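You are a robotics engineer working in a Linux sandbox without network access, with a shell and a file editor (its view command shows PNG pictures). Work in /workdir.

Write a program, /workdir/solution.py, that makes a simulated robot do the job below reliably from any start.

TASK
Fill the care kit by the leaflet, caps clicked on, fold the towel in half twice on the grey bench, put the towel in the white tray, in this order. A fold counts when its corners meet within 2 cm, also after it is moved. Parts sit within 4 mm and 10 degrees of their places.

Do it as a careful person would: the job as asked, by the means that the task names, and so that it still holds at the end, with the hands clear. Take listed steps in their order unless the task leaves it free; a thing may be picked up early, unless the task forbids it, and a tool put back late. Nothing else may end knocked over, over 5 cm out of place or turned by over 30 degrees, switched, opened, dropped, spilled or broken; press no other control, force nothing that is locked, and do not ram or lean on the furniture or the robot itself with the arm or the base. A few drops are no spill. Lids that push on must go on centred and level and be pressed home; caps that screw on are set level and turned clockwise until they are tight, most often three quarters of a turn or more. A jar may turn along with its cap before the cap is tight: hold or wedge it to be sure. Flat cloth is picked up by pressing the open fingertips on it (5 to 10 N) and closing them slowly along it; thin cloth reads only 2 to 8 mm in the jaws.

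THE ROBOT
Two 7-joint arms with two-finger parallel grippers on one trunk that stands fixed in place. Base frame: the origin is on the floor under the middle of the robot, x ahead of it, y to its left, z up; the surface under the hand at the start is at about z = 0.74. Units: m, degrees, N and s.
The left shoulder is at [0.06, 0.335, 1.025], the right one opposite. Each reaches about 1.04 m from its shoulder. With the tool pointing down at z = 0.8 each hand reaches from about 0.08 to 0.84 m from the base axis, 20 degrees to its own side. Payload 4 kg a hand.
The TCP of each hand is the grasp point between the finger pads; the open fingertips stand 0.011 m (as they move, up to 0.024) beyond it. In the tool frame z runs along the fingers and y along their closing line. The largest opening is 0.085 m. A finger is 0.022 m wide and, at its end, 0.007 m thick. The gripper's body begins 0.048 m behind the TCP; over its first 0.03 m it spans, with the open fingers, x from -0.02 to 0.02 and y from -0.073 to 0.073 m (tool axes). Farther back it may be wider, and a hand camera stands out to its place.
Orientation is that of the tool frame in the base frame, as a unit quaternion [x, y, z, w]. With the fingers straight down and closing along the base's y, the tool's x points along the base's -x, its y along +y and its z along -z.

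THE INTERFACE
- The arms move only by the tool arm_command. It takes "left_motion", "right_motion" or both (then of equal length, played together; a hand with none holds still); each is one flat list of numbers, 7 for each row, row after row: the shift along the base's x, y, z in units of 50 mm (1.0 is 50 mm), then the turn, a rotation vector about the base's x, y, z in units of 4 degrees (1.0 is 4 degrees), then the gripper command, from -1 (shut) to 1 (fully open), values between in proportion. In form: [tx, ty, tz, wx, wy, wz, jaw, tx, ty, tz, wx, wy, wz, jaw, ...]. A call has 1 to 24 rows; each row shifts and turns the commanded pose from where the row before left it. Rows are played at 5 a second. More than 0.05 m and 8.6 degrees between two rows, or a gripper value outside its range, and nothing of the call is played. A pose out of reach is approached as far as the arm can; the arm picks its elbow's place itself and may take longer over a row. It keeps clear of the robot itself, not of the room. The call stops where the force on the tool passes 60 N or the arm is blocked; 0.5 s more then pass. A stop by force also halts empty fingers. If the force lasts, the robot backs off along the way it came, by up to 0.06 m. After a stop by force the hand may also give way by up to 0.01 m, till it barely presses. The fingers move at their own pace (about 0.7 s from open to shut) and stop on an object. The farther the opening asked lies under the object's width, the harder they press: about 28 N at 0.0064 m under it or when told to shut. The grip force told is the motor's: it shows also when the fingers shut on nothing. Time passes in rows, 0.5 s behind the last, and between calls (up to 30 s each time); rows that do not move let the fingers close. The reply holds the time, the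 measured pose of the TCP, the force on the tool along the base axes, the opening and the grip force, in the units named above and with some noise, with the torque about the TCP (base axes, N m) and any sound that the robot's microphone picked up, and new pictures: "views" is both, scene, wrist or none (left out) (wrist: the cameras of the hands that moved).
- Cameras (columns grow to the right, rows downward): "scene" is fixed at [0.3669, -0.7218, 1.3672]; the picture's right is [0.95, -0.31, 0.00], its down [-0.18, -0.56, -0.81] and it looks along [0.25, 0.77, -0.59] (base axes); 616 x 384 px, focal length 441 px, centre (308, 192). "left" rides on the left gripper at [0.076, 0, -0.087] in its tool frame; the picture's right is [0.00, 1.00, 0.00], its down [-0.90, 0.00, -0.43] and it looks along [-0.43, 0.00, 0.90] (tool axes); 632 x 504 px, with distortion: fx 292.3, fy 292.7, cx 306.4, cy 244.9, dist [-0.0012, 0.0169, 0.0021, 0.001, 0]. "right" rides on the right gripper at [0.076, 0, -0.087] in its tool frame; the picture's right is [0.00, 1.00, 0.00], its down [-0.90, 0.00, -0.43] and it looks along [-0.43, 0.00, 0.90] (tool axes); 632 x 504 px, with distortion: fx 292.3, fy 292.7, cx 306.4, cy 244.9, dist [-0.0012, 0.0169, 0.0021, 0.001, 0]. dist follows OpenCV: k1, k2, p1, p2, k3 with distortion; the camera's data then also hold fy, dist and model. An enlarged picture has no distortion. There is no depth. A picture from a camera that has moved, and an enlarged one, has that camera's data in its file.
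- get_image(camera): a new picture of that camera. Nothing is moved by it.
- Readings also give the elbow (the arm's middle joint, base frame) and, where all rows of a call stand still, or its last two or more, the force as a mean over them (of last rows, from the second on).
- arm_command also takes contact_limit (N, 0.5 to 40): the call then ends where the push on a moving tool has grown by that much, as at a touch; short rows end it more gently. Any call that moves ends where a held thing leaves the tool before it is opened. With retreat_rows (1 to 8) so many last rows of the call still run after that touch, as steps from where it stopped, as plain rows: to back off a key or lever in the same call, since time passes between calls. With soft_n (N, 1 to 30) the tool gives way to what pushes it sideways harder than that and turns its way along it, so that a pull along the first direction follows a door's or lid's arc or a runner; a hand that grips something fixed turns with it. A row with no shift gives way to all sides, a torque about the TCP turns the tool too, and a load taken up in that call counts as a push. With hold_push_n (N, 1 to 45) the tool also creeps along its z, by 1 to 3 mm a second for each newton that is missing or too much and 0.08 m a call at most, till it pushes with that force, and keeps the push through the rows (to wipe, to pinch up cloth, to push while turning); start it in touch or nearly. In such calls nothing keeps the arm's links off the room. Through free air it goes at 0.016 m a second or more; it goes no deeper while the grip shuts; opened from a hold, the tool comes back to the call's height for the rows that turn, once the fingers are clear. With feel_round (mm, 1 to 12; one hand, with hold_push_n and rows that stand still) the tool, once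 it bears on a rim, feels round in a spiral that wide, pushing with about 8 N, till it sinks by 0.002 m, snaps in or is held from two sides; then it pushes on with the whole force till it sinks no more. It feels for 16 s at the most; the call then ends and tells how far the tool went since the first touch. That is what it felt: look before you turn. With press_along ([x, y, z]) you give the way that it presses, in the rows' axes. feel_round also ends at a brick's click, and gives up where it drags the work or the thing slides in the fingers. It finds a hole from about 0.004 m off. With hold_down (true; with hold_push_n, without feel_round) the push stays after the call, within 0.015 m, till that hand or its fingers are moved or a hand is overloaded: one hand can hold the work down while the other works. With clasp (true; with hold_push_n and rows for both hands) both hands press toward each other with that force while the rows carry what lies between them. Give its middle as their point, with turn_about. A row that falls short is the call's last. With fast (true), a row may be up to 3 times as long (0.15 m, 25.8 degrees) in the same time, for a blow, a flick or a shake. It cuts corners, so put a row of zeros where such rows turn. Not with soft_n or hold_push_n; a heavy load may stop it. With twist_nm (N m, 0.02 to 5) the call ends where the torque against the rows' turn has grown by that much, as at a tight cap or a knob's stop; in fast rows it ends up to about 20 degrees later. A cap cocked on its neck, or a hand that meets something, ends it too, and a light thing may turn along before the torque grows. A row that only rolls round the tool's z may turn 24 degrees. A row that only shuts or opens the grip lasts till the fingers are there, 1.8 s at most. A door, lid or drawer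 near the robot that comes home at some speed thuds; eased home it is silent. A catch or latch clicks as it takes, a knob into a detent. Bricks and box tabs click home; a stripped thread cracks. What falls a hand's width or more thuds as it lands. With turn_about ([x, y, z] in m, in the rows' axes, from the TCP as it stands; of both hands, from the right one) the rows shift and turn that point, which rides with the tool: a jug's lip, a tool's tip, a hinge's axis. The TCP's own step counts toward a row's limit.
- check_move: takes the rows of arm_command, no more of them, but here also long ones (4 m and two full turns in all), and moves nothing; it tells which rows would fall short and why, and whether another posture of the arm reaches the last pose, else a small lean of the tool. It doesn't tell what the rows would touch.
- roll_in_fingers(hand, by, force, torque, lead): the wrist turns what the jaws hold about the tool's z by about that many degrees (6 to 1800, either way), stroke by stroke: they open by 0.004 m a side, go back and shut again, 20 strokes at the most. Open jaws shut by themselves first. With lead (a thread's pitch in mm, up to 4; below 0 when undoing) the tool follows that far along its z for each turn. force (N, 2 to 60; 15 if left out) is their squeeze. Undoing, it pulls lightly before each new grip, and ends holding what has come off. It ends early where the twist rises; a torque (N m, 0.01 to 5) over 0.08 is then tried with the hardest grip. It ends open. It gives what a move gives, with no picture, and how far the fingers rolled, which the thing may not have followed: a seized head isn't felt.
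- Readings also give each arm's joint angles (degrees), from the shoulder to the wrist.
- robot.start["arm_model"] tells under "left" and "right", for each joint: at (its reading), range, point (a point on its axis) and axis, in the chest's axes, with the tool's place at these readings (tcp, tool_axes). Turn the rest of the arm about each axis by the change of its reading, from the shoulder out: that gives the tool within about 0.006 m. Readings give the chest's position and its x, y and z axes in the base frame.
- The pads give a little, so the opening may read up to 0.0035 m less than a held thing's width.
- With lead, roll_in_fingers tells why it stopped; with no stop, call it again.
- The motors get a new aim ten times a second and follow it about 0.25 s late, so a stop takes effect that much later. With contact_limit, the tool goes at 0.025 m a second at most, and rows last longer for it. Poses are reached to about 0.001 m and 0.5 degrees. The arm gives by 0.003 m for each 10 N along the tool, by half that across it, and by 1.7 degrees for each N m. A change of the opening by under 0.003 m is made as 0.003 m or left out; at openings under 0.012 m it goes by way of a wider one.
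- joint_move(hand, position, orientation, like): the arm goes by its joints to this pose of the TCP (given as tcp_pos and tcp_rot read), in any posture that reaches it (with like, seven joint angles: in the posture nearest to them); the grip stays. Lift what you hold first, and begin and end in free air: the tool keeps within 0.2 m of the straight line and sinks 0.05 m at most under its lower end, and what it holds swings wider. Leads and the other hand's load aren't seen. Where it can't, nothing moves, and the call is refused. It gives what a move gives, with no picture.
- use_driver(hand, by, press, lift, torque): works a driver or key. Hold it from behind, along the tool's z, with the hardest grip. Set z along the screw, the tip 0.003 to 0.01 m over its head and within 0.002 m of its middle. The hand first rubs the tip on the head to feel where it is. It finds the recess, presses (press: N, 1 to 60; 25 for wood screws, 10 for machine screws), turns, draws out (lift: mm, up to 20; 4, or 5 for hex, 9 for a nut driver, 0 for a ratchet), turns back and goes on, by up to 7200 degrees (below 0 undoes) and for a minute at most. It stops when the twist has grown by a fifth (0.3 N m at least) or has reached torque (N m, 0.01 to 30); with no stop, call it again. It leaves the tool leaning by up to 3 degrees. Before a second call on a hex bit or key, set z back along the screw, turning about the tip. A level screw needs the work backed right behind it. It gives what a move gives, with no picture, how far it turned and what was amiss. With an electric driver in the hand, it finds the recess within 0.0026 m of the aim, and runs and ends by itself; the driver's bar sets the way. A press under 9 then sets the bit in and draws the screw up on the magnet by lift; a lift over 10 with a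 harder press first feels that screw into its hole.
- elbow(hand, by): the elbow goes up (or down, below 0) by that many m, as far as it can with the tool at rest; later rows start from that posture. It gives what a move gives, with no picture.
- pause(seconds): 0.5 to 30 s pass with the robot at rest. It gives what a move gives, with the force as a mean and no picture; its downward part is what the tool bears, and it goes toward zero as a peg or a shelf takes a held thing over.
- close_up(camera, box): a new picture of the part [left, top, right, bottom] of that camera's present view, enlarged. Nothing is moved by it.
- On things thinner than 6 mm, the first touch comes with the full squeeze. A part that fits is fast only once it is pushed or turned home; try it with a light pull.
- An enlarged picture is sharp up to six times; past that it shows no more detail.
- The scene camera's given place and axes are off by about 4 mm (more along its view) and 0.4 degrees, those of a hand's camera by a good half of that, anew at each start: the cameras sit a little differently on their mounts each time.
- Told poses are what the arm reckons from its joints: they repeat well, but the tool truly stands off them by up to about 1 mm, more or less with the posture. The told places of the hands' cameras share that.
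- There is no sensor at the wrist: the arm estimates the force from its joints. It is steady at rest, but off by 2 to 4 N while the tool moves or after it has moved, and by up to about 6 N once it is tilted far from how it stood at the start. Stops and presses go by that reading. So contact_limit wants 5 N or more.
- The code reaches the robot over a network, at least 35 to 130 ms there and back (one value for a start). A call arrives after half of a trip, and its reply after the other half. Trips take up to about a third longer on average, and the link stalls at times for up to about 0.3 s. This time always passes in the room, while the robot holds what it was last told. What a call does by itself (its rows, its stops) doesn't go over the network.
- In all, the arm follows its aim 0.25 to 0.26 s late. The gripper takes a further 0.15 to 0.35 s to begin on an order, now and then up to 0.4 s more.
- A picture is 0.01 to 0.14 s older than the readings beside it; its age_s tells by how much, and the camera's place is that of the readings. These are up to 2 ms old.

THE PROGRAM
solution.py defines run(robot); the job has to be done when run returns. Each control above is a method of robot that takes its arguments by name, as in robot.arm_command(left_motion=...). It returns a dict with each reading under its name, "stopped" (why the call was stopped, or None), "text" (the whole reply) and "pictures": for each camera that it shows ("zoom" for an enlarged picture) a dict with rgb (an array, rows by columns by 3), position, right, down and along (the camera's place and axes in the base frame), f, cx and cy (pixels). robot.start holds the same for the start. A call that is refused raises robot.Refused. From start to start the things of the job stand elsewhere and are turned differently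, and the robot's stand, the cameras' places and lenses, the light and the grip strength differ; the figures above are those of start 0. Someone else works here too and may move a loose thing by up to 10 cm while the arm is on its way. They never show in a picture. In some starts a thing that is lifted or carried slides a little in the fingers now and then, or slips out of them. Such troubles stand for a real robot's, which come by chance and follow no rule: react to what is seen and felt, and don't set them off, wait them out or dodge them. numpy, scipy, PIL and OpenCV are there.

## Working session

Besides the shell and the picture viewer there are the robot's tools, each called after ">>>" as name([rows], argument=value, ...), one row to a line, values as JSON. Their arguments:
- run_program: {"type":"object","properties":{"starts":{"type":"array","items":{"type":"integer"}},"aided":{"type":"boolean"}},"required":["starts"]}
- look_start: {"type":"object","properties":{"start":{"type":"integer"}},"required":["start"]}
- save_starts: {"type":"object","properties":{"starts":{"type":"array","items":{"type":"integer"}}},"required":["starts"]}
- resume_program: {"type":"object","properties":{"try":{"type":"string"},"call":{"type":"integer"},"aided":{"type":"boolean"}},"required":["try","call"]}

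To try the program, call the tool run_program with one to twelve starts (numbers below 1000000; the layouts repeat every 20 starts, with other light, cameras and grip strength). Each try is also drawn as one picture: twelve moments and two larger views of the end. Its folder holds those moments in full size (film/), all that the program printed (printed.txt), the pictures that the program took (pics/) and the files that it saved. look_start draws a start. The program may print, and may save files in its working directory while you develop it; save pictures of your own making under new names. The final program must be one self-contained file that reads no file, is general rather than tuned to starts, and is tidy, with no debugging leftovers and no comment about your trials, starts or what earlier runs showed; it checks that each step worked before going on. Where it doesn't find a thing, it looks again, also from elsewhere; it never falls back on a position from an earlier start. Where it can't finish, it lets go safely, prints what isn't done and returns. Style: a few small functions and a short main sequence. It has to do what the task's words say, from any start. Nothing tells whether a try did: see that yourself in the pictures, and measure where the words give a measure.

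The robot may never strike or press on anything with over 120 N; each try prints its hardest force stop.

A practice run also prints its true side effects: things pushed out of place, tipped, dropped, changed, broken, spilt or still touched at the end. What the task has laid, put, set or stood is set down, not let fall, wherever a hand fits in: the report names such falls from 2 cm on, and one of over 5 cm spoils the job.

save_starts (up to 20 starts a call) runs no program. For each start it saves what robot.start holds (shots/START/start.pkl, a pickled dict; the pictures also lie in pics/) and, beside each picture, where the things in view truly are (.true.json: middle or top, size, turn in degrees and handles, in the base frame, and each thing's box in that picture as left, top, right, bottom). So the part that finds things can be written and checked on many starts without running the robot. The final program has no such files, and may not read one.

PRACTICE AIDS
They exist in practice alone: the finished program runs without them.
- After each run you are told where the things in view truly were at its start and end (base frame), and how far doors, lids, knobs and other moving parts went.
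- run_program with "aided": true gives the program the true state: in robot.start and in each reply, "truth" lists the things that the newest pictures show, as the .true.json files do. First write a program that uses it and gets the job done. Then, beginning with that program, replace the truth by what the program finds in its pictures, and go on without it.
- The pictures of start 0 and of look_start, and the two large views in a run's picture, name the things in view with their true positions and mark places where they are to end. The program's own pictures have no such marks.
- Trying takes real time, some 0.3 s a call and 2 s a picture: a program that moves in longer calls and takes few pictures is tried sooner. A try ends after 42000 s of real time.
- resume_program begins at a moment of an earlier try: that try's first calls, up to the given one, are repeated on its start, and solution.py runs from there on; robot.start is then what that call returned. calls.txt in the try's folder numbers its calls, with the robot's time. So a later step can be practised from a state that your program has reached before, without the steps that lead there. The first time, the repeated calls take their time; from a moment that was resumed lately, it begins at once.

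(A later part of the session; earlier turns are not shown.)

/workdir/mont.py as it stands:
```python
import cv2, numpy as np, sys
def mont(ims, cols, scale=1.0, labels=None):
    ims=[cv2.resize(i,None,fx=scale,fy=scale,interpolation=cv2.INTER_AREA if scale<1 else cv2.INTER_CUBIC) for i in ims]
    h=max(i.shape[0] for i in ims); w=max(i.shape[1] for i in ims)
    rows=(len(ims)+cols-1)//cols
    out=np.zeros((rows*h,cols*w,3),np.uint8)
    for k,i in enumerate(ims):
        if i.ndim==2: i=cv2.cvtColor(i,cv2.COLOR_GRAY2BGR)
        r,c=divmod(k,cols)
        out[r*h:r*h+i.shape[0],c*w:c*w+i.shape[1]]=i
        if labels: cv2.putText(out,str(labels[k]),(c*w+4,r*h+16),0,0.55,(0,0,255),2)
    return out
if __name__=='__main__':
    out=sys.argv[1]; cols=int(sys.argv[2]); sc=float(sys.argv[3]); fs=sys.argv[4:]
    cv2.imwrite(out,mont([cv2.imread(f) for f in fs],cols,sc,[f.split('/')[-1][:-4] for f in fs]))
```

```bash
cd /workdir && cat exp_towel7.py && cat dev.py && cat tl.py z1.py
```

```text
import sys; sys.path.insert(0,'/workdir')
import sol, dev, json
from sol import *
dev.install(sol)
def cheat(self,near):
    t=dev.truth(self.arms.reply,'towel')
    if not t: return near
    c=np.array(t['own_corners']); c=c[np.argsort(c[:,2])[:2]] if np.sort(c[:,2])[2]>0.76 else c[np.argsort(c[:,0])[:2]]; c=c[np.argsort(-c[:,1])]
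    dev.log('   near err',[((near[h]-c[k,:2])*1000).round().tolist() for k,h in enumerate(HANDS)])
    return {h:c[k,:2] for k,h in enumerate(HANDS)}
Towel.cheat=cheat
def shot(tw,hand,corner,out,tag):
    arms=tw.arms; pic=dev.PICS[hand]
    u,v=project(pic,at_height(corner-out*0.015,BENCH_Z+0.005)); u=np.clip(u,100,532); v=np.clip(v,80,424)
    arms.picture(hand,[u-100,v-80,u+100,v+80]); dev.snap(arms,tag,hand,corner,out)
def run(robot):
    arms=Arms(robot); s=dev.start_no(); dev.watch(robot,arms); dev.count_pics(robot)
    bx,by=dev.BENCH[s%20]; no=STARTS.index(s) if s in STARTS else 0
    tw=Towel(arms,bx-0.396,by+0.6425); centre=dev.truth(robot.start,'towel')['centre'][:2]
    try:
        v=dict(inward=[0.025,0.035][no%2],gap=[0.038,0.044,0.034][no%3],lean=35.0)
        Faces.roll,Faces.tilt=[(80,55),(60,45)][no//2%2]
        dev.log('CYCLE',v,Faces.roll,Faces.tilt)
        near=tw.spread_and_fold(centre,**v)
        for h in HANDS: shot(tw,h,near[h],unit([-1,SIDE[h]]),'f1')
        P=tw.second_fold(40,[2.0,1.5][no//6])
        shot(tw,'left',P,unit([-1,-1]),'f2')
        c=quad(tw.look(P+[0.07,0.07])[0]); tw.note('FOLD2'); dev.log('quad',(c*1000).round().tolist())
    except Spoilt as e: dev.log('SPOILT',e); tw.put_down()
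    except Failed as e: dev.log('FAILED',e); return
    except robot.Refused as e: dev.log('REFUSED',e); return
STARTS=[0,1,2,3,5,7,8,10,12,13,17,19]
import time, json, glob, os, sys, numpy as np, cv2
T0=time.time()
LOG=open('log.txt','a') if 'runs/' in os.getcwd() else sys.stdout
def log(*a):
    print(*a,file=LOG,flush=True)
def truth(r,name,key='centre'):
    for x in r.get('truth') or []:
        if x['name']==name and key in x: return x
def note(self,tag):
    r=self.arms.reply; t=truth(r,'towel')
    log(f"{tag:10s} t{r['t']:.1f} real{time.time()-T0:.0f} stop={str(r['stopped'])[:40]}",*[f"|{h[0]} {np.round(r[h+'_tcp_pos'],3).tolist()} F{r[h+'_force']} w{r[h+'_gripper_width']*1000:.1f}" for h in('left','right')])
    if t: log('     ',(np.array(t['own_corners'])*1000-[0,0,740]).round().astype(int).tolist(),t['lies_open'],t['top_z'])
def loadpic(f):
    d=json.load(open(f[:-4]+'.json')); d={k:(np.array(v) if isinstance(v,list) else v) for k,v in d.items()}
    d['rgb']=cv2.imread(f)[:,:,::-1].copy(); return d
def start_no():
    return int(os.getcwd().split('start')[-1])
BENCH={0:(.748,-.236),1:(.648,-.286),2:(.698,-.336),3:(.748,-.386),4:(.698,-.286),5:(.598,-.336),6:(.748,-.186),7:(.798,-.386),8:(.598,-.336),9:(.748,-.236),10:(.598,-.386),11:(.598,-.386),12:(.598,-.336),13:(.698,-.336),14:(.698,-.286),15:(.648,-.336),16:(.748,-.336),17:(.748,-.236),18:(.648,-.186),19:(.648,-.286)}
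def install(sol):
    sol.print=log
    if hasattr(sol,'Towel'): sol.Towel.note=note
    if hasattr(sol,'Kit'): sol.Kit.note=kitnote
    play=sol.Arms.play
    def p(self,paths,**o):
        why=play(self,paths,**o)
        if why and 'as was asked' not in why:
            log('!!',why,{h:np.round(v[-1],3).tolist() for h,v in paths.items()}); (lambda *a: None)('!!',[l for l in self.reply['text'].split('\n') if not any(k in l for k in('chest','torque','elbow:','grip','tcp_rot'))])
        return why
    sol.Arms.play=p
def watch(robot,arms):
    """log every call with a sound, and things that moved while not held (aided only)"""
    TR={t['name']:t for t in robot.start.get('truth') or [] if 'centre' in t}; HELD={}
    cmd=robot.arm_command; JL=open('joints.jsonl','a')
    def arm_command(**k):
        r=cmd(**k)
        JL.write(json.dumps({'t':r['t'],'stop':r['stopped'],'opt':{a:b for a,b in k.items() if 'motion' not in a},'rows':max(len(v) for a,v in k.items() if 'motion' in a)//7,**{h:{'p':r[h+'_tcp_pos'],'q':r[h+'_tcp_rot'],'j':r[h+'_joint angles'],'e':r[h+'_elbow'],'f':r[h+'_force'],'w':r[h+'_gripper_width']} for h in('left','right') if h+'_motion' in k},'text':r['text'].split('\n')[:2]})+'\n'); JL.flush()
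        snd=[l for l in r['text'].split('\n') if 'heard' in l]
        if snd: log('   ',snd,r['t'])
        for t in r.get('truth') or []:
            if 'centre' not in t or t['name']=='towel': continue
            old=TR.get(t['name']); TR[t['name']]=t; n=t['name']
            rel=np.subtract(t['centre'],r['right_tcp_pos'])
            if np.linalg.norm(rel[:2])<0.012 and r['right_grip_force']>8: TR[n]=None
            elif old and np.linalg.norm(np.subtract(old['centre'],t['centre']))>0.003: log('  MOVED',n,old['centre'],t['centre'],old['yaw'],t['yaw'],t['tilt'],'t',r['t'],'tcp',r['right_tcp_pos'])
        return r
    robot.arm_command=arm_command

def kitnote(self,part,shift):
    import kd,sol
    r=self.arms.reply; a=truth(r,kd.NAMES[part.name])
    if not a: return
    if part.onto: b=np.array(truth(r,kd.NAMES[part.onto])['centre'][:2])
    else: return log('  true tilt',a['tilt'])
    R=sol.rotation(self.arms.pose['right']).inv()
    log('  aimerr',(R.apply(sol.at_height(shift[:2]-(b-a['centre'][:2]),0.))*1000).round(1)[:2].tolist(),a['tilt'])

PICS={}
def count_pics(robot):
    """keep the newest truth, so that pictures can be paired with it"""
    for name in('arm_command','get_image','close_up'):
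        def wrap(f):
            def g(**k):
                r=f(**k)
                if r.get('pictures'): PICS.update(r['pictures']); PICS['truth']=truth(r,'towel') or PICS.get('truth')
                return r
            return g
        setattr(robot,name,wrap(getattr(robot,name)))
def snap(arms,tag,hand,corner,out):
    import pickle
    n=len(glob.glob('snap_*.pkl'))
    pickle.dump(dict(tag=tag,hand=hand,corner=corner,out=out,wide=PICS[hand],zoom=PICS['zoom'],truth=truth(arms.reply,'towel')),open(f'snap_{n:02d}.pkl','wb'))
import sys,re
# compact towel log: python3 tl.py RUN [regex of tags]
run=sys.argv[1]; pat=re.compile(sys.argv[2] if len(sys.argv)>2 else '.')
L=open(f'runs/{run}/log.txt').read().split('\n')
for i,l in enumerate(L):
    if l.startswith('      [[') or l.startswith("!! ['t"): continue
    if not pat.search(l.split(' t')[0] if ' real' in l else l): continue
    if ' real' in l:
        tag=l.split(' t')[0].strip(); t=re.search(r' t([\d.]+) ',l).group(1)
        hs=re.findall(r'\|(\w) (\[[^]]*\]) F\[[^,]*,[^,]*, ([^]]*)\] w([\d.]+)',l)
        o=' '.join(f"{h}({','.join(str(round(float(v)*1000-(740 if k==2 else 0))) for k,v in enumerate(p[1:-1].split(',')))}) F{float(f):.0f} w{w}" for h,p,f,w in hs) if not re.search('look|area|iron|open',tag) else ''
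        c=L[i+1].strip().replace(', ',',') if L[i+1].startswith('      [[') else ''
        print(tag,t,o,c)
    else: print(l[:170].replace(', ',','))
import pickle,glob,sys,cv2,numpy as np
from sol import *
from mont import mont
ims=[];lab=[]
for f in sys.argv[3:]:
    d=pickle.load(open(f,'rb')); z=d['zoom']; im=z['rgb'][:,:,::-1].copy()
    if d['truth']:
        for k,c in enumerate(d['truth']['own_corners']):
            u,v=project(z,np.array(c)); cv2.circle(im,(int(u),int(v)),6,(255,0,0),2); cv2.putText(im,f"{k}:{c[2]*1000-740:.0f}",(int(u)+6,int(v)),0,0.7,(255,0,0),2)
    ims.append(im); lab.append(f.split('/')[1][4:]+d['tag'])
cv2.imwrite('viz/a.png',mont(ims,int(sys.argv[1]),float(sys.argv[2]),lab))
```

```bash
cd /workdir
cat src/b_kit.py
```

```text
# ---------------------------------------------------------------- the kit

BENCH_Z = 0.74
FLOOR_Z = BENCH_Z + 0.004
RIM_Z = BENCH_Z + 0.022
TRAY_HALF = np.array([0.100, 0.155])
FOAM_EDGE = 0.0422
INSIDE = TRAY_HALF - 0.0025
HOLE_Z = FLOOR_Z + 0.002
CLEAR_Z = FLOOR_Z + 0.108
HOVER_Z = CLEAR_Z + 0.025
JAW_PLAY = 0.014
HUES = {"red": 2, "orange": 28, "yellow": 50, "green": 124, "blue": -141, "purple": -87}


class Part:
    """A round part. Its shape is a list of rings (height, radius, colour up to the next ring), in mm.
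    It goes into the foam hole at hole, in the tray's frame, or onto the part named by onto."""

    def __init__(self, name, shape, grip, hole=None, onto=None, seat=0.0):
        self.name, self.onto = name, onto
        self.rings = np.array([ring[:2] for ring in shape]) / 1000
        self.colours = [ring[2] for ring in shape]
        self.mark = next(colour for colour in self.colours if colour in HUES)
        self.height = self.rings[-1, 0]
        self.grip, self.seat = grip / 1000, seat / 1000
        self.width = 2 * self.radius(self.grip)
        self.hole = None if hole is None else np.array(hole) / 1000

    def radius(self, above):
        """The largest radius from a height upward."""
        z, r = self.rings.T
        return max(np.interp(above, z, r), r[z >= above].max(initial=0.0)) if above < self.height else 0.0


def cap_shape(radius, height, colour):
    return [(0, radius, colour), (height - 1.3, radius, colour), (height, radius - 1.3, colour)]


PARTS = [
    Part("mist bottle", [(0, 15, "white"), (20, 15, "blue"), (46, 15, "white"), (50, 15, "white"), (55, 9.3, "white"),
                         (63, 9, "white"), (64, 6, "white"), (74, 5.6, "white")], 27, hole=(-64, 124.2)),
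    Part("blower", [(0, 17.5, "black"), (20, 17.5, "black"), (30, 20.7, "black"), (40, 21, "black"), (50, 18.5, "black"),
                    (58, 12.5, "black"), (63, 6, "red"), (92, 2, "red")], 30, hole=(0, 123.7)),
    Part("dropper", [(0, 11.5, "white"), (20, 11.5, "green"), (38, 11.5, "white"), (40, 11.5, "white"), (44, 6.5, "white"),
                     (50, 6.3, "white"), (53, 3.2, "white"), (60, 1.7, "white")], 22, hole=(64, 123.8)),
    Part("swab tube", [(0, 13, "yellow"), (24, 13, "yellow"), (52, 13, "white"), (62, 13, "white")], 32, hole=(64, 70.3)),
    Part("brush", [(0, 10, "purple"), (34, 10, "purple"), (36, 7.7, "white"), (42.5, 7.5, "white"), (43, 5.7, "black"),
                   (51, 6.4, "black"), (58, 4.2, "black")], 21, hole=(0, 68.3)),
    Part("grease pot", [(0, 16, "white"), (16, 16, "orange"), (25, 16, "white"), (27, 16, "white"), (28, 13.5, "white"),
                        (34, 13.3, "white")], 19, hole=(-64, 70.4)),
    Part("purple cap", cap_shape(10, 26, "purple"), 8, onto="brush", seat=36),
    Part("orange lid", cap_shape(16.5, 11, "orange"), 2.5, onto="grease pot", seat=28),
    Part("green cap", cap_shape(9, 20, "green"), 5, onto="dropper", seat=44),
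    Part("blue cap", cap_shape(12, 24, "blue"), 7, onto="mist bottle", seat=54),
]
PART = {part.name: part for part in PARTS}


def from_tray(tray, xy):
    """Base-frame places of points in the frame of a tray at (x, y, yaw); the foam is toward its +y."""
    xy = np.asarray(xy, float)
    return tray[:2] + xy[..., :1] * heading(tray[2]) + xy[..., 1:2] * heading(tray[2] + 90)


def to_tray(tray, xy):
    return (np.asarray(xy)[..., :2] - tray[:2]) @ np.array([heading(tray[2]), heading(tray[2] + 90)]).T


def foam_template(yaw, cell):
    """The foam with its holes and a margin round it, as a plan."""
    middle = (FOAM_EDGE + INSIDE[1]) / 2
    xy = to_tray(np.array([0.0, 0.0, yaw]), Plan((0, 0), 0.13, cell, 0.0).points)
    beyond = (np.abs(xy) - [INSIDE[0], INSIDE[1] - middle]).max(axis=-1)
    image = np.where(beyond < 0, 1.0, -1.0) * (beyond < 0.018)
    for part in PARTS:
        if part.hole is not None:
            image[np.linalg.norm(xy - part.hole + [0.0, middle], axis=-1) < part.rings[0, 1]] = 0.0
    return image.astype(np.float32), middle


def find_tray(picture):
    """The tray's (x, y, yaw) from its foam and rim, or None."""
    plan = Plan((0.55, -0.2), 0.7, 0.004, RIM_Z)
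    rgb = balanced(picture, blur=1.5)
    foam = (np.abs(np.log(rgb[..., 2] / rgb[..., 0]) - 0.17) < 0.13) & (np.abs(rgb[..., 1] - 0.48) < 0.27)
    foam = plan.draw(picture, foam.astype(np.float32) - 0.4) * in_view(picture, project(picture, plan.points))
    guesses = []
    for yaw in range(0, 180, 4):
        template, middle = foam_template(yaw, plan.cell)
        fit = cv2.matchTemplate(foam, template / np.abs(template).sum(), cv2.TM_CCORR)
        index = np.array(np.unravel_index(fit.argmax(), fit.shape)) + len(template) // 2
        guesses += [(fit.max(), (*plan.place(index) - middle * heading(y + 90), y)) for y in (yaw, yaw + 180)]
    fits = [fit_tray([picture], np.array(tray), np.zeros(6), 0.012) for _, tray in sorted(guesses)[-4:]]
    tray, _, share = max(fits, key=lambda fit: fit[2])
    return tray if share > 0.6 else None


def remounted(picture, mount):
    """The picture with its camera shifted and turned in its own axes."""
    axes = np.array([picture["right"], picture["down"], picture["along"]])
    right, down, along = Rotation.from_rotvec(mount[3:]).as_matrix().T @ axes
    return dict(picture, position=picture["position"] + mount[:3] @ axes, right=right, down=down, along=along)


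def in_view(picture, pixels):
    """Which pixels lie in the picture and clear of the fingers."""
    rows, columns = picture["rgb"].shape[:2]
    fingers = (pixels[..., 1] > picture["cy"] + 25) & ("dist" in picture)
    return (pixels > 2).all(axis=-1) & (pixels < [columns - 2, rows - 2]).all(axis=-1) & ~fingers


def tray_edges(picture, tray, reach):
    """Where the steps from dark to light at the rim and the foam are seen: model points, pixels and
    normals in m a pixel. Also how many of the model's points were in view."""
    xs, ys = np.linspace(-0.085, 0.085, 30), np.linspace(-0.14, 0.14, 50)
    foam_z = FLOOR_Z if to_tray(tray, picture["position"])[1] < FOAM_EDGE else RIM_Z
    model = np.array([(side * INSIDE[0], y, RIM_Z, side, 0) for side in (-1, 1) for y in ys]
                     + [(x, side * INSIDE[1], RIM_Z, 0, side) for side in (-1, 1) for x in xs]
                     + [(x, FOAM_EDGE, foam_z, 0, -1) for x in xs])
    points = at_height(from_tray(tray, model), model[:, 2])
    outward = at_height(from_tray(tray * [0, 0, 1], model[:, 3:]), 0.0)
    offsets = np.linspace(-reach, reach, 41)
    lines = project(picture, points[:, None] + offsets[:, None] * outward[:, None])
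    rise = np.gradient(sample(cv2.GaussianBlur(picture["rgb"].mean(axis=2), (0, 0), 0.7), lines), offsets, axis=1)
    peak = rise.argmax(axis=1)
    weight = np.maximum(rise - 0.5 * rise.max(axis=1, keepdims=True), 0) * (np.abs(offsets - offsets[peak, None]) < 0.0015)
    found = points + outward * (weight @ offsets / (weight.sum(axis=1) + 1e-9))[:, None]
    pixels = project(picture, found)
    tangent = project(picture, found + 0.001 * np.cross(outward, UP)) - pixels
    scale = np.linalg.norm(found - picture["position"], axis=1) / picture["f"] / (np.linalg.norm(tangent, axis=1) + 1e-9)
    visible = in_view(picture, lines).all(axis=1)
    seen = visible & (peak > 1) & (peak < 39) & (rise.max(axis=1) > 12 * np.percentile(picture["rgb"][::8, ::8], 80))
    return model[seen, :3], pixels[seen], (tangent[:, ::-1] * [-1, 1] * scale[:, None])[seen], visible.sum()


def fit_tray(pictures, tray, mount, reach):
    """The tray's pose, the camera's mounting error (refined only from several pictures),
    and the share of the edges in view that agree with them."""
    steps = np.diag([0.001, 0.001, 0.4, 0.001, 0.001, 0.001, 0.003, 0.003, 0.003])[:9 if len(pictures) > 1 else 3]
    state = np.r_[tray, mount]
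    for width in (reach, max(reach / 2, 0.003), 0.003, 0.002):
        edges = [tray_edges(remounted(picture, state[3:]), state[:3], width) for picture in pictures]

        def gaps(trial):
            return 1000 * np.concatenate([
                ((project(remounted(picture, trial[3:]), at_height(from_tray(trial, model), model[:, 2])) - pixels) * normals).sum(axis=1)
                for picture, (model, pixels, normals, _) in zip(pictures, edges)])

        def misfit(change):
            trial, soft = state + change @ steps, 200 * width
            return np.r_[soft * np.arctan(gaps(trial) / soft), 0.2 * change[:3], 500 * trial[3:6], 400 * trial[6:]]

        state = state + least_squares(misfit, np.zeros(len(steps)), max_nfev=15).x @ steps
    return state[:3], state[3:], np.sum(np.abs(gaps(state)) < 1.5) / (sum(edge[3] for edge in edges) + 15)


def colour_maps(picture):
    """For each colour's name, how much each pixel looks like it, from 0 to 1."""
    rgb = np.log(balanced(picture, blur=0.6))
    warm, lime = rgb[..., 0] - rgb[..., 1:].mean(axis=-1), 0.866 * (rgb[..., 1] - rgb[..., 2])
    hue = np.degrees(np.arctan2(lime, warm))
    vivid = np.clip((np.hypot(warm, lime) - 0.15) / 0.1, 0, 1)
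    dark = np.clip((-0.75 - rgb.max(axis=-1)) / 0.3, 0, 1)
    maps = {name: vivid * np.exp(-(wrap(hue - own) / 18) ** 4) for name, own in HUES.items()}
    return dict(maps, black=dark, white=(1 - vivid) * (1 - dark))


def likeness(part, picture, feet):
    """For each foot place, how well the part's colours fit there (up to 1), and whether it is in view."""
    if "maps" not in picture:
        picture["maps"] = colour_maps(picture)
    maps = picture["maps"]
    sight = picture["position"] - feet - part.height / 2 * UP
    sight /= np.linalg.norm(sight, axis=1, keepdims=True)
    facing = np.arctan2(sight[:, 1], sight[:, 0])[:, None]

    def seen(colour, z, r, angles):
        turn = facing + np.radians(angles)
        points = feet[:, None] + np.stack([r * np.cos(turn), r * np.sin(turn), np.full(turn.shape, z)], axis=-1)
        return sample(maps[colour], project(picture, points)).mean(axis=1)

    sums = {colour: np.zeros((2, len(feet))) for colour in part.colours}
    rings = np.vstack([part.rings, [part.height, 0.0]])
    for colour, low, high in zip(part.colours, rings, rings[1:]):
        area = np.maximum((high - low)[0] * np.linalg.norm(sight[:, :2], axis=1) - (high - low)[1] * sight[:, 2], 0.0)
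        for share in (0.25, 0.75):
            sums[colour] += [area * seen(colour, *(low + share * (high - low)), [-50, -20, 20, 50]), area]
    score = np.prod([(0.1 + 0.9 * total / (area + 1e-5)) ** (0.5 if colour == "white" else 1)
                     for colour, (total, area) in sums.items()], axis=0)
    z = part.rings[part.colours.index(part.mark), 0]
    around = seen(part.mark, z, part.radius(z) + 0.005, [-90, -45, 0, 45, 90]) * 0.7
    around += seen(part.mark, part.height, part.radius(z) + 0.005, [-135, 135, 180]) * 0.3
    return score * (1 - around), in_view(picture, project(picture, feet + part.height / 2 * UP))


def edge_field(image, soft):
    """Edges as vectors of doubled direction, so that their polarity does not count."""
    image = cv2.GaussianBlur(image.astype(np.float32), (0, 0), 1.5)
    gy, gx = np.gradient(image, axis=(0, 1))
    field = np.stack([(gx * gx - gy * gy).sum(axis=-1), (2 * gx * gy).sum(axis=-1)], axis=-1)
    size = np.sqrt(np.linalg.norm(field, axis=-1, keepdims=True))
    return field / (size * (size + soft) + 1e-9)


def fit_part(part, picture, foot, axes=((1, 0, 0), (0, 1, 0)), reach=0.006):
    """The foot's place, shifted along two axes till the part's outline lies on the picture's edges,
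    and how strong those edges are (up to 1)."""
    turn = np.radians(np.arange(0, 360, 7.5))
    hidden = RIM_Z - HOLE_Z if foot[2] == HOLE_Z else 0.0
    rings = np.array([at_height(r * np.stack([np.cos(turn), np.sin(turn)], axis=1), max(z, hidden)) for z, r in part.rings])
    middle = part.height * 0.6 * UP
    pixel = np.linalg.norm(foot + middle - picture["position"]) / picture["f"] / 3
    for margin in (int(reach / pixel), 5):
        circles = project(picture, foot + rings)
        corner = np.floor(circles.min(axis=(0, 1))) - 4
        size = np.minimum(3 * (np.ceil(circles.max(axis=(0, 1))) + 4 - corner), 900).astype(int)
        drawing = np.zeros((size[1], size[0], 8), np.float32)
        for k, colour in enumerate(part.colours):
            hull = cv2.convexHull(np.round(((circles[k:k + 2].reshape(-1, 2) - corner) * 3 - 0.5) * 16).astype(np.int32))
            drawing[cv2.fillConvexPoly(np.zeros(size[::-1], np.uint8), hull, 1, shift=4) > 0] = np.eye(8)[part.colours.index(colour)]
        template = edge_field(drawing, 1.0)
        grid = (np.moveaxis(np.indices(size + 2 * margin), 0, -1).transpose(1, 0, 2) - margin + 0.5) / 3 + corner
        fit = cv2.matchTemplate(edge_field(sample(np.sqrt(picture["rgb"].astype(np.float32)), grid), 0.25), template, cv2.TM_CCORR)
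        peak = np.array(np.unravel_index(fit.argmax(), fit.shape))
        near = np.linalg.norm(np.moveaxis(np.indices(fit.shape), 0, -1) - peak, axis=-1) < 4
        shift = (np.array(ndimage.center_of_mass(near * np.maximum(fit - 0.85 * fit.max(), 1e-9)))[::-1] - margin) / 3
        slopes = (project(picture, foot + middle + 0.001 * np.array(axes)) - project(picture, foot + middle)) / 0.001
        foot = foot + np.linalg.solve(slopes.T, shift) @ np.array(axes)
    return foot, fit.max() / np.linalg.norm(template, axis=-1).sum()


def find_part(part, pictures, tray, others):
    """Where the part stands in or round the tray, clear of the other parts' feet, or None."""
    feet = Plan(tray[:2], 0.29, 0.003, BENCH_Z).points.reshape(-1, 3)
    within = to_tray(tray, feet)
    feet[:, 2] = np.select([(np.abs(within) > TRAY_HALF).any(axis=1), within[:, 1] < FOAM_EDGE], [BENCH_Z, FLOOR_Z], RIM_Z)
    if part.hole is not None:
        feet[np.linalg.norm(within - part.hole, axis=1) < 0.004, 2] = HOLE_Z
    for foot in others:
        feet = feet[np.linalg.norm(feet[:, :2] - foot[:2], axis=1) > part.width / 2 + 0.008]
    scores, seen = np.transpose([np.hstack([likeness(part, picture, some) for some in np.array_split(feet, 3)])
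                                 for picture in pictures], (1, 0, 2))
    score = (scores * seen).sum(axis=0) / np.maximum(seen.sum(axis=0), (len(pictures) + 1) / 2)
    found = []
    for _ in range(3):
        k = score.argmax()
        fits = [fit_part(part, picture, feet[k]) for picture, visible in zip(pictures, seen[:, k]) if visible]
        if fits:
            foot, edges = max(fits, key=lambda fit: fit[1])
            found.append((score[k] * edges ** 2, foot))
        score[np.linalg.norm(feet - feet[k], axis=1) < 0.015] = 0.0
    worth, foot = max(found, key=lambda f: f[0], default=(0.0, None))
    print("  found", part.name, [round(float(f[0]), 3) for f in found])
    return foot if worth > 0.03 else None


def see_part(part, picture, foot, **options):
    """The foot's exact place if the part stands about there, else None."""
    foot, edges = fit_part(part, picture, foot, **options)
    like, visible = likeness(part, picture, foot[None])
    print("  see", part.name, round(float(edges), 2), round(float(like[0]), 2))
    return foot if edges > 0.25 and like[0] > 0.15 else None


def grip_pose(part, foot, yaw, tilt):
    """The pose that grips a standing part, with the hand tilted toward its camera by tilt degrees."""
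    p = pose(foot, yaw, tilt * heading(yaw), part.width + JAW_PLAY)
    low_corner = 0.011 * abs(np.sin(np.radians(tilt)))
    return changed(p, (part.grip + low_corner) * UP - finger_length(part.width) * rotation(p).apply(UP))


def hand_gaps(xy, grip, opening, posts):
    """For each box of a hand turned as in grip: how far above the fingertips it begins, and its level
    distance to each post (x, y, top, radius) when the fingertips stand at xy."""
    half, axes = opening / 2, np.array([-heading(grip[3]), heading(grip[3] + 90)])
    slope = np.sin(np.radians(-grip[4:6] @ axes[0]))
    d = (posts[:, :2] - xy[..., None, :2]) @ axes.T
    for rise, out, *size in ((0.0, 0.0, 0.011, half + 0.008), (0.022, 0.0, 0.014, half + 0.018), (0.036, 0.0, 0.02, half + 0.031),
                             (0.06, 0.0, 0.02, 0.068), (0.078, 0.0, 0.05, 0.068), (0.078, 0.06, 0.05, 0.068)):
        beyond = np.abs(d - [out + (rise + 0.01) * slope, 0.0]) - size
        yield rise - out * slope - (size[0] - 0.011) * abs(slope), np.linalg.norm(np.maximum(beyond, 0.0), axis=-1) - posts[:, 3]


def low_route(part, hand, grip, source, target, posts):
    """Places for a held part's foot that lead from over source, where the hand's pose is grip,
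    to over target as low as the posts allow."""
    plan = Plan((source + target) / 2, np.linalg.norm(source - target) / 2 + 0.03, 0.005, source[2])
    reach = np.linalg.norm(plan.points[..., None, :2] - posts[:, :2], axis=-1) - posts[:, 3] - part.radius(0.0)
    needed = np.max([np.where(gap < 0.009, posts[:, 2] - rise - part.grip, RIM_Z).max(axis=-1, initial=RIM_Z)
                     for rise, gap in [(-part.grip, reach), *hand_gaps(plan.points, grip, part.width, posts)]], axis=0) + 0.006
    length = stretch(hand, grip, at_height(plan.points, needed) - source)
    awkward = (length < ARM_FOLDED) | (length > ARM_REACH)
    corners = plan.points[::2, ::2].reshape(-1, 3)[:, :2]
    heights, costs = [], 0.0
    for end in (source, target):
        cells = tuple(np.moveaxis(np.round(plan.index(np.linspace(end[:2], corners, 50))).astype(int), -1, 0))
        heights.append(needed[cells].max(axis=0))
        costs += (np.linalg.norm(corners - end[:2], axis=1) + 0.02) * (heights[-1] - FLOOR_Z) + awkward[cells].sum(axis=0)
    k = np.argmin(costs)
    return [at_height(xy, z[k]) for xy, z in zip((source, corners[k], corners[k], target), np.repeat(heights, 2, axis=0))]


class Kit:
    """Fills the kit with the right hand."""

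    def __init__(self, arms):
        self.arms, self.hand = arms, "right"
        self.mount = np.zeros(6)
        self.tray = None
        self.loose = {}
        self.placed = {}
        self.grip, self.offset = None, np.zeros(3)

    def go(self, *poses, **options):
        return self.arms.go(self.hand, *[within_reach(self.hand, p) for p in poses], **options)

    def look(self, *poses, **options):
        """Move, and return the hand's picture from there."""
        self.go(*poses, rest=1, views="wrist", **options)
        return remounted(self.arms.reply["pictures"][self.hand], self.mount)

    def rise(self, z):
        here = self.arms.pose[self.hand]
        if here[2] < z - 0.01:
            self.go(changed(here, z=min(here[2] + 0.04, z)), changed(here, z=z), step=0.03)

    def views_round(self, tray, distance):
        """Pictures of a place from three sides, then of both ends of the tray from low down."""
        hand, opening = self.hand, self.arms.pose[self.hand][6]
        yaws = easy_yaw(hand, tray) + np.array([-95, 0, 95])
        if self.arms.pose[hand][3] > yaws[1]:
            yaws = yaws[::-1]
        poses = [view_pose(hand, at_height(from_tray(tray, [0.0, y]), RIM_Z), distance, yaw, lean, 16, opening)
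                 for yaw, y, lean in zip(yaws, (0.0, -0.04, 0.0), (-10, -4, -10))]
        poses += [pose(at_height(from_tray(tray, [0.0, y]), HOVER_Z + distance - 0.3), yaw, opening=opening)
                  for yaw, y in ((yaws[2], -0.1), (yaws[2], 0.1), (yaws[1], 0.1))]
        self.rise(CLEAR_Z + 0.1)
        for p in poses:
            self.look(p, step=0.05)
            yield self.arms.reply["pictures"][hand]

    def survey_tray(self):
        """Find the tray, and measure it and the camera's mounting in pictures from all round it."""
        pictures = list(self.arms.reply.get("pictures", {}).values())[::-1]
        searches = [np.array([x, y, 0.0]) for x, y in ((0.5, -0.3), (0.45, 0.0), (0.45, -0.55))]
        for _ in range(6):
            found = next((tray for tray in map(find_tray, pictures) if tray is not None), None)
            guess = self.tray if found is None else found
            if guess is None and not searches:
                break
            pictures = list(self.views_round(searches.pop(0), 0.42) if guess is None else self.views_round(guess, 0.32))
            self.tray = None
            if guess is not None:
                tray, mount, share = fit_tray(pictures, guess, self.mount, 0.012)
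                print("survey", tray.round(4).tolist(), (mount * 1000).round(1), round(share, 2))
                if share > 0.7:
                    self.tray, self.mount = tray, mount
                    return [remounted(picture, mount) for picture in pictures[:3]]
        raise Failed("the tray was not found")

    def survey(self):
        """Find the tray and every part that is not yet in its place."""
        pictures = self.survey_tray()
        self.loose = {}
        for part in sorted(PARTS, key=lambda p: (p.name != "orange lid", p.onto is not None)):
            if part.name not in self.placed:
                foot = find_part(part, pictures, self.tray, self.feet().values())
                if foot is not None:
                    self.loose[part.name] = foot

    def feet(self):
        return dict(self.loose, **{name: at_height(from_tray(self.tray, p), p[2]) for name, p in self.placed.items()})

    def place_of(self, part):
        if part.onto:
            return self.feet()[part.onto] + part.seat * UP
        return at_height(from_tray(self.tray, part.hole), HOLE_Z)

    def follow_tray(self, picture):
        """Measure the tray anew. False if it is no longer where it was."""
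        tray, _, share = fit_tray([picture], self.tray, np.zeros(6), 0.005)
        print("  tray", ((tray - self.tray) * [1000, 1000, 1]).round(1), round(share, 2))
        if share > 0.5:
            self.tray = tray
        return share > 0.5

    def posts(self, *without):
        """The parts as upright posts: x, y, top and radius."""
        return np.array([(*foot[:2], foot[2] + z, PART[name].radius(z - 0.005))
                         for name, foot in self.feet().items() if name not in without
                         for z in np.arange(PART[name].height, 0.0, -0.005)]).reshape(-1, 4)

    def choose_grip(self, part, source, target):
        """The yaw and tilt that reach both places and keep the hand clearest of the walls and the other parts."""
        wall = [(x, y) for x in np.linspace(-1, 1, 41) for y in (-1, 1, FOAM_EDGE / INSIDE[1])]
        wall += [(x, y) for x in (-1, 1) for y in np.linspace(-1, 1, 61)]
        posts = np.vstack([self.posts(part.name, part.onto), [(*xy, RIM_Z - 0.003, 0.0) for xy in from_tray(self.tray, wall * INSIDE)]])
        way = np.linspace(0.0, target - source, 6)
        way = np.vstack([way, way + 0.08 * UP])
        choices = []
        for yaw in easy_yaw(self.hand, source) + np.arange(-120, 121, 4.0):
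            for tilt in sorted(range(-21, 22, 3), key=abs):
                grip = grip_pose(part, source, yaw, tilt)
                length = stretch(self.hand, grip, way)
                strain = max(ARM_FOLDED + 0.006 - length.min(), length.max() + 0.004 - ARM_REACH, 0.0)
                if strain == 0.0:
                    break
            gap = min(gap[posts[:, 2] > foot[2] + part.grip + rise - 0.003].min(initial=0.012)
                      for foot in (source, target) for rise, gap in hand_gaps(foot, grip, grip[6], posts))
            choices.append((gap - 10 * strain - 3e-4 * abs(tilt) - 1e-5 * abs(yaw - self.arms.pose[self.hand][3]), yaw, tilt))
        print("  grip", np.round(max(choices), 4).tolist())
        return max(choices)[1:]

    def holds(self, part):
        return abs(self.arms.width(self.hand) - part.width) < 0.004

    def holding(self, foot):
        """The pose that has the held part's foot at a place."""
        return np.r_[foot - rotation(self.grip).apply(self.offset), self.grip[3:]]

    def pick(self, part):
        """Look at the part from above and again between the fingers, then grip it. Returns its place."""
        foot = self.loose[part.name]
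        turn = self.choose_grip(part, foot, self.place_of(part))
        self.rise(HOVER_Z)
        foot = see_part(part, self.look(changed(grip_pose(part, foot, *turn), z=HOVER_Z), step=0.05), foot)
        if foot is None:
            return None
        grip = grip_pose(part, foot, *turn)
        self.go(changed(grip, 0.05 * UP), step=0.03)
        picture = self.look(grip, step=0.01, contact_limit=10)
        foot = None if self.arms.reply["stopped"] else see_part(part, picture, foot, reach=0.004)
        if foot is None:
            return None
        self.grip = changed(grip, opening=part.width - 0.007)
        self.go(self.grip)
        self.offset = rotation(grip).inv().apply(foot - self.arms.position(self.hand)) * [1, 0, 1]
        return foot if self.holds(part) else None

    def carry(self, part, source, target):
        """Take the held part from over one place to over another. Returns the picture from there."""
        route = low_route(part, self.hand, self.holding(source), source, target, self.posts(part.name))
        print("  route", [round(float(p[2] - FLOOR_Z), 3) for p in route[1:3]])
        return self.look(*map(self.holding, route), step=0.02)

    def aim(self, part, picture):
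        """Where the held part's foot has to go, by the picture from just over its place; None if
        the part is askew in the fingers or the place is not there."""
        turn = rotation(self.arms.pose[self.hand])
        held = self.arms.position(self.hand) + turn.apply(self.offset)
        seen = see_part(part, picture, held, axes=(turn.apply([0, 1, 0]), UP), reach=0.01)
        if seen is None or not self.follow_tray(picture):
            return None
        target = self.place_of(part)
        if part.onto:
            base = see_part(PART[part.onto], picture, self.feet()[part.onto], reach=0.003)
            target = target if base is None else base + part.seat * UP
        print("  aim", (turn.inv().apply([seen - held, target - self.place_of(part)]) * 1000).round(1).tolist())
        self.note(part, target - seen)
        return target - (seen - held) * [1, 1, seen[2] < held[2] - 0.003]

    def note(self, part, shift):
        pass

    def lower(self, goal, force, step=0.004):
        """Go down to a touch. Returns how far above the goal that was."""
        self.go(changed(goal, -0.006 * UP), step=step, contact_limit=force)
        return self.arms.position(self.hand)[2] - goal[2]

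    def snapped(self):
        return "snap" in self.arms.reply["text"]

    def put(self, part, target):
        """Lower the held part into its hole or onto its neck. Returns whether it went home."""
        goal = self.holding(target)
        self.go(changed(goal, z=self.arms.pose[self.hand][2]))
        above = self.lower(goal, 7)
        print("  above", round(above, 4))
        if above > 0.006:
            self.go(self.arms.pose[self.hand], rest=2, hold_push_n=8, feel_round=4, press_along=[0.0, 0.0, -1.0])
            self.arms.sync(self.hand)
            print("  felt")
        if part.onto and not self.snapped():
            self.lower(changed(self.arms.pose[self.hand], z=goal[2] - 0.008), 15, 0.002)
        return self.snapped() or not part.onto

    def release(self, part):
        """Let go and go up. Returns the picture from there."""
        self.go(changed(self.arms.pose[self.hand], opening=part.width + JAW_PLAY))
        here = self.arms.pose[self.hand]
        return self.look(changed(here, 0.04 * UP), changed(here, z=HOVER_Z), step=0.03)

    def press(self, part):
        """Press a cap home with the shut fingertips. Returns whether it clicked."""
        top = within_reach(self.hand, pose(self.place_of(part) + (part.height + finger_length(0.0)) * UP, self.grip[3], opening=0.0))
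        top[:2] -= finger_length(0.0) * rotation(top).apply(UP)[:2]
        self.go(changed(top, z=HOVER_Z), rest=1)
        self.go(changed(top, 0.015 * UP), step=0.02)
        for force in (30, 40):
            self.lower(changed(top, -0.025 * UP), force, 0.003)
            if self.snapped():
                break
        clicked = self.snapped()
        self.rise(HOVER_Z)
        return clicked

    def fit(self, part):
        """One try at bringing a part to its place, checked by eye."""
        source = self.pick(part)
        if source is None:
            self.release(part)
            return False
        picture = self.carry(part, source, self.place_of(part))
        target = self.aim(part, picture) if self.holds(part) else None
        if target is None:
            if self.holds(part):
                self.carry(part, self.place_of(part), source)
                self.lower(self.holding(source), 7)
            self.release(part)
            return False
        del self.loose[part.name]
        home = self.put(part, target)
        picture = self.release(part)
        self.follow_tray(picture)
        foot = see_part(part, picture, self.place_of(part))
        if foot is None or np.linalg.norm(foot - self.place_of(part)) > 0.004 or not (home or self.press(part)):
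            return False
        self.placed[part.name] = np.r_[to_tray(self.tray, foot), foot[2]]
        return True

    def fill(self):
        self.survey()
        for part in PARTS:
            for _ in range(4):
                print(part.name)
                if part.name in self.loose and self.fit(part):
                    break
                self.survey()
            else:
                raise Failed(f"the {part.name} is not in its place")
```

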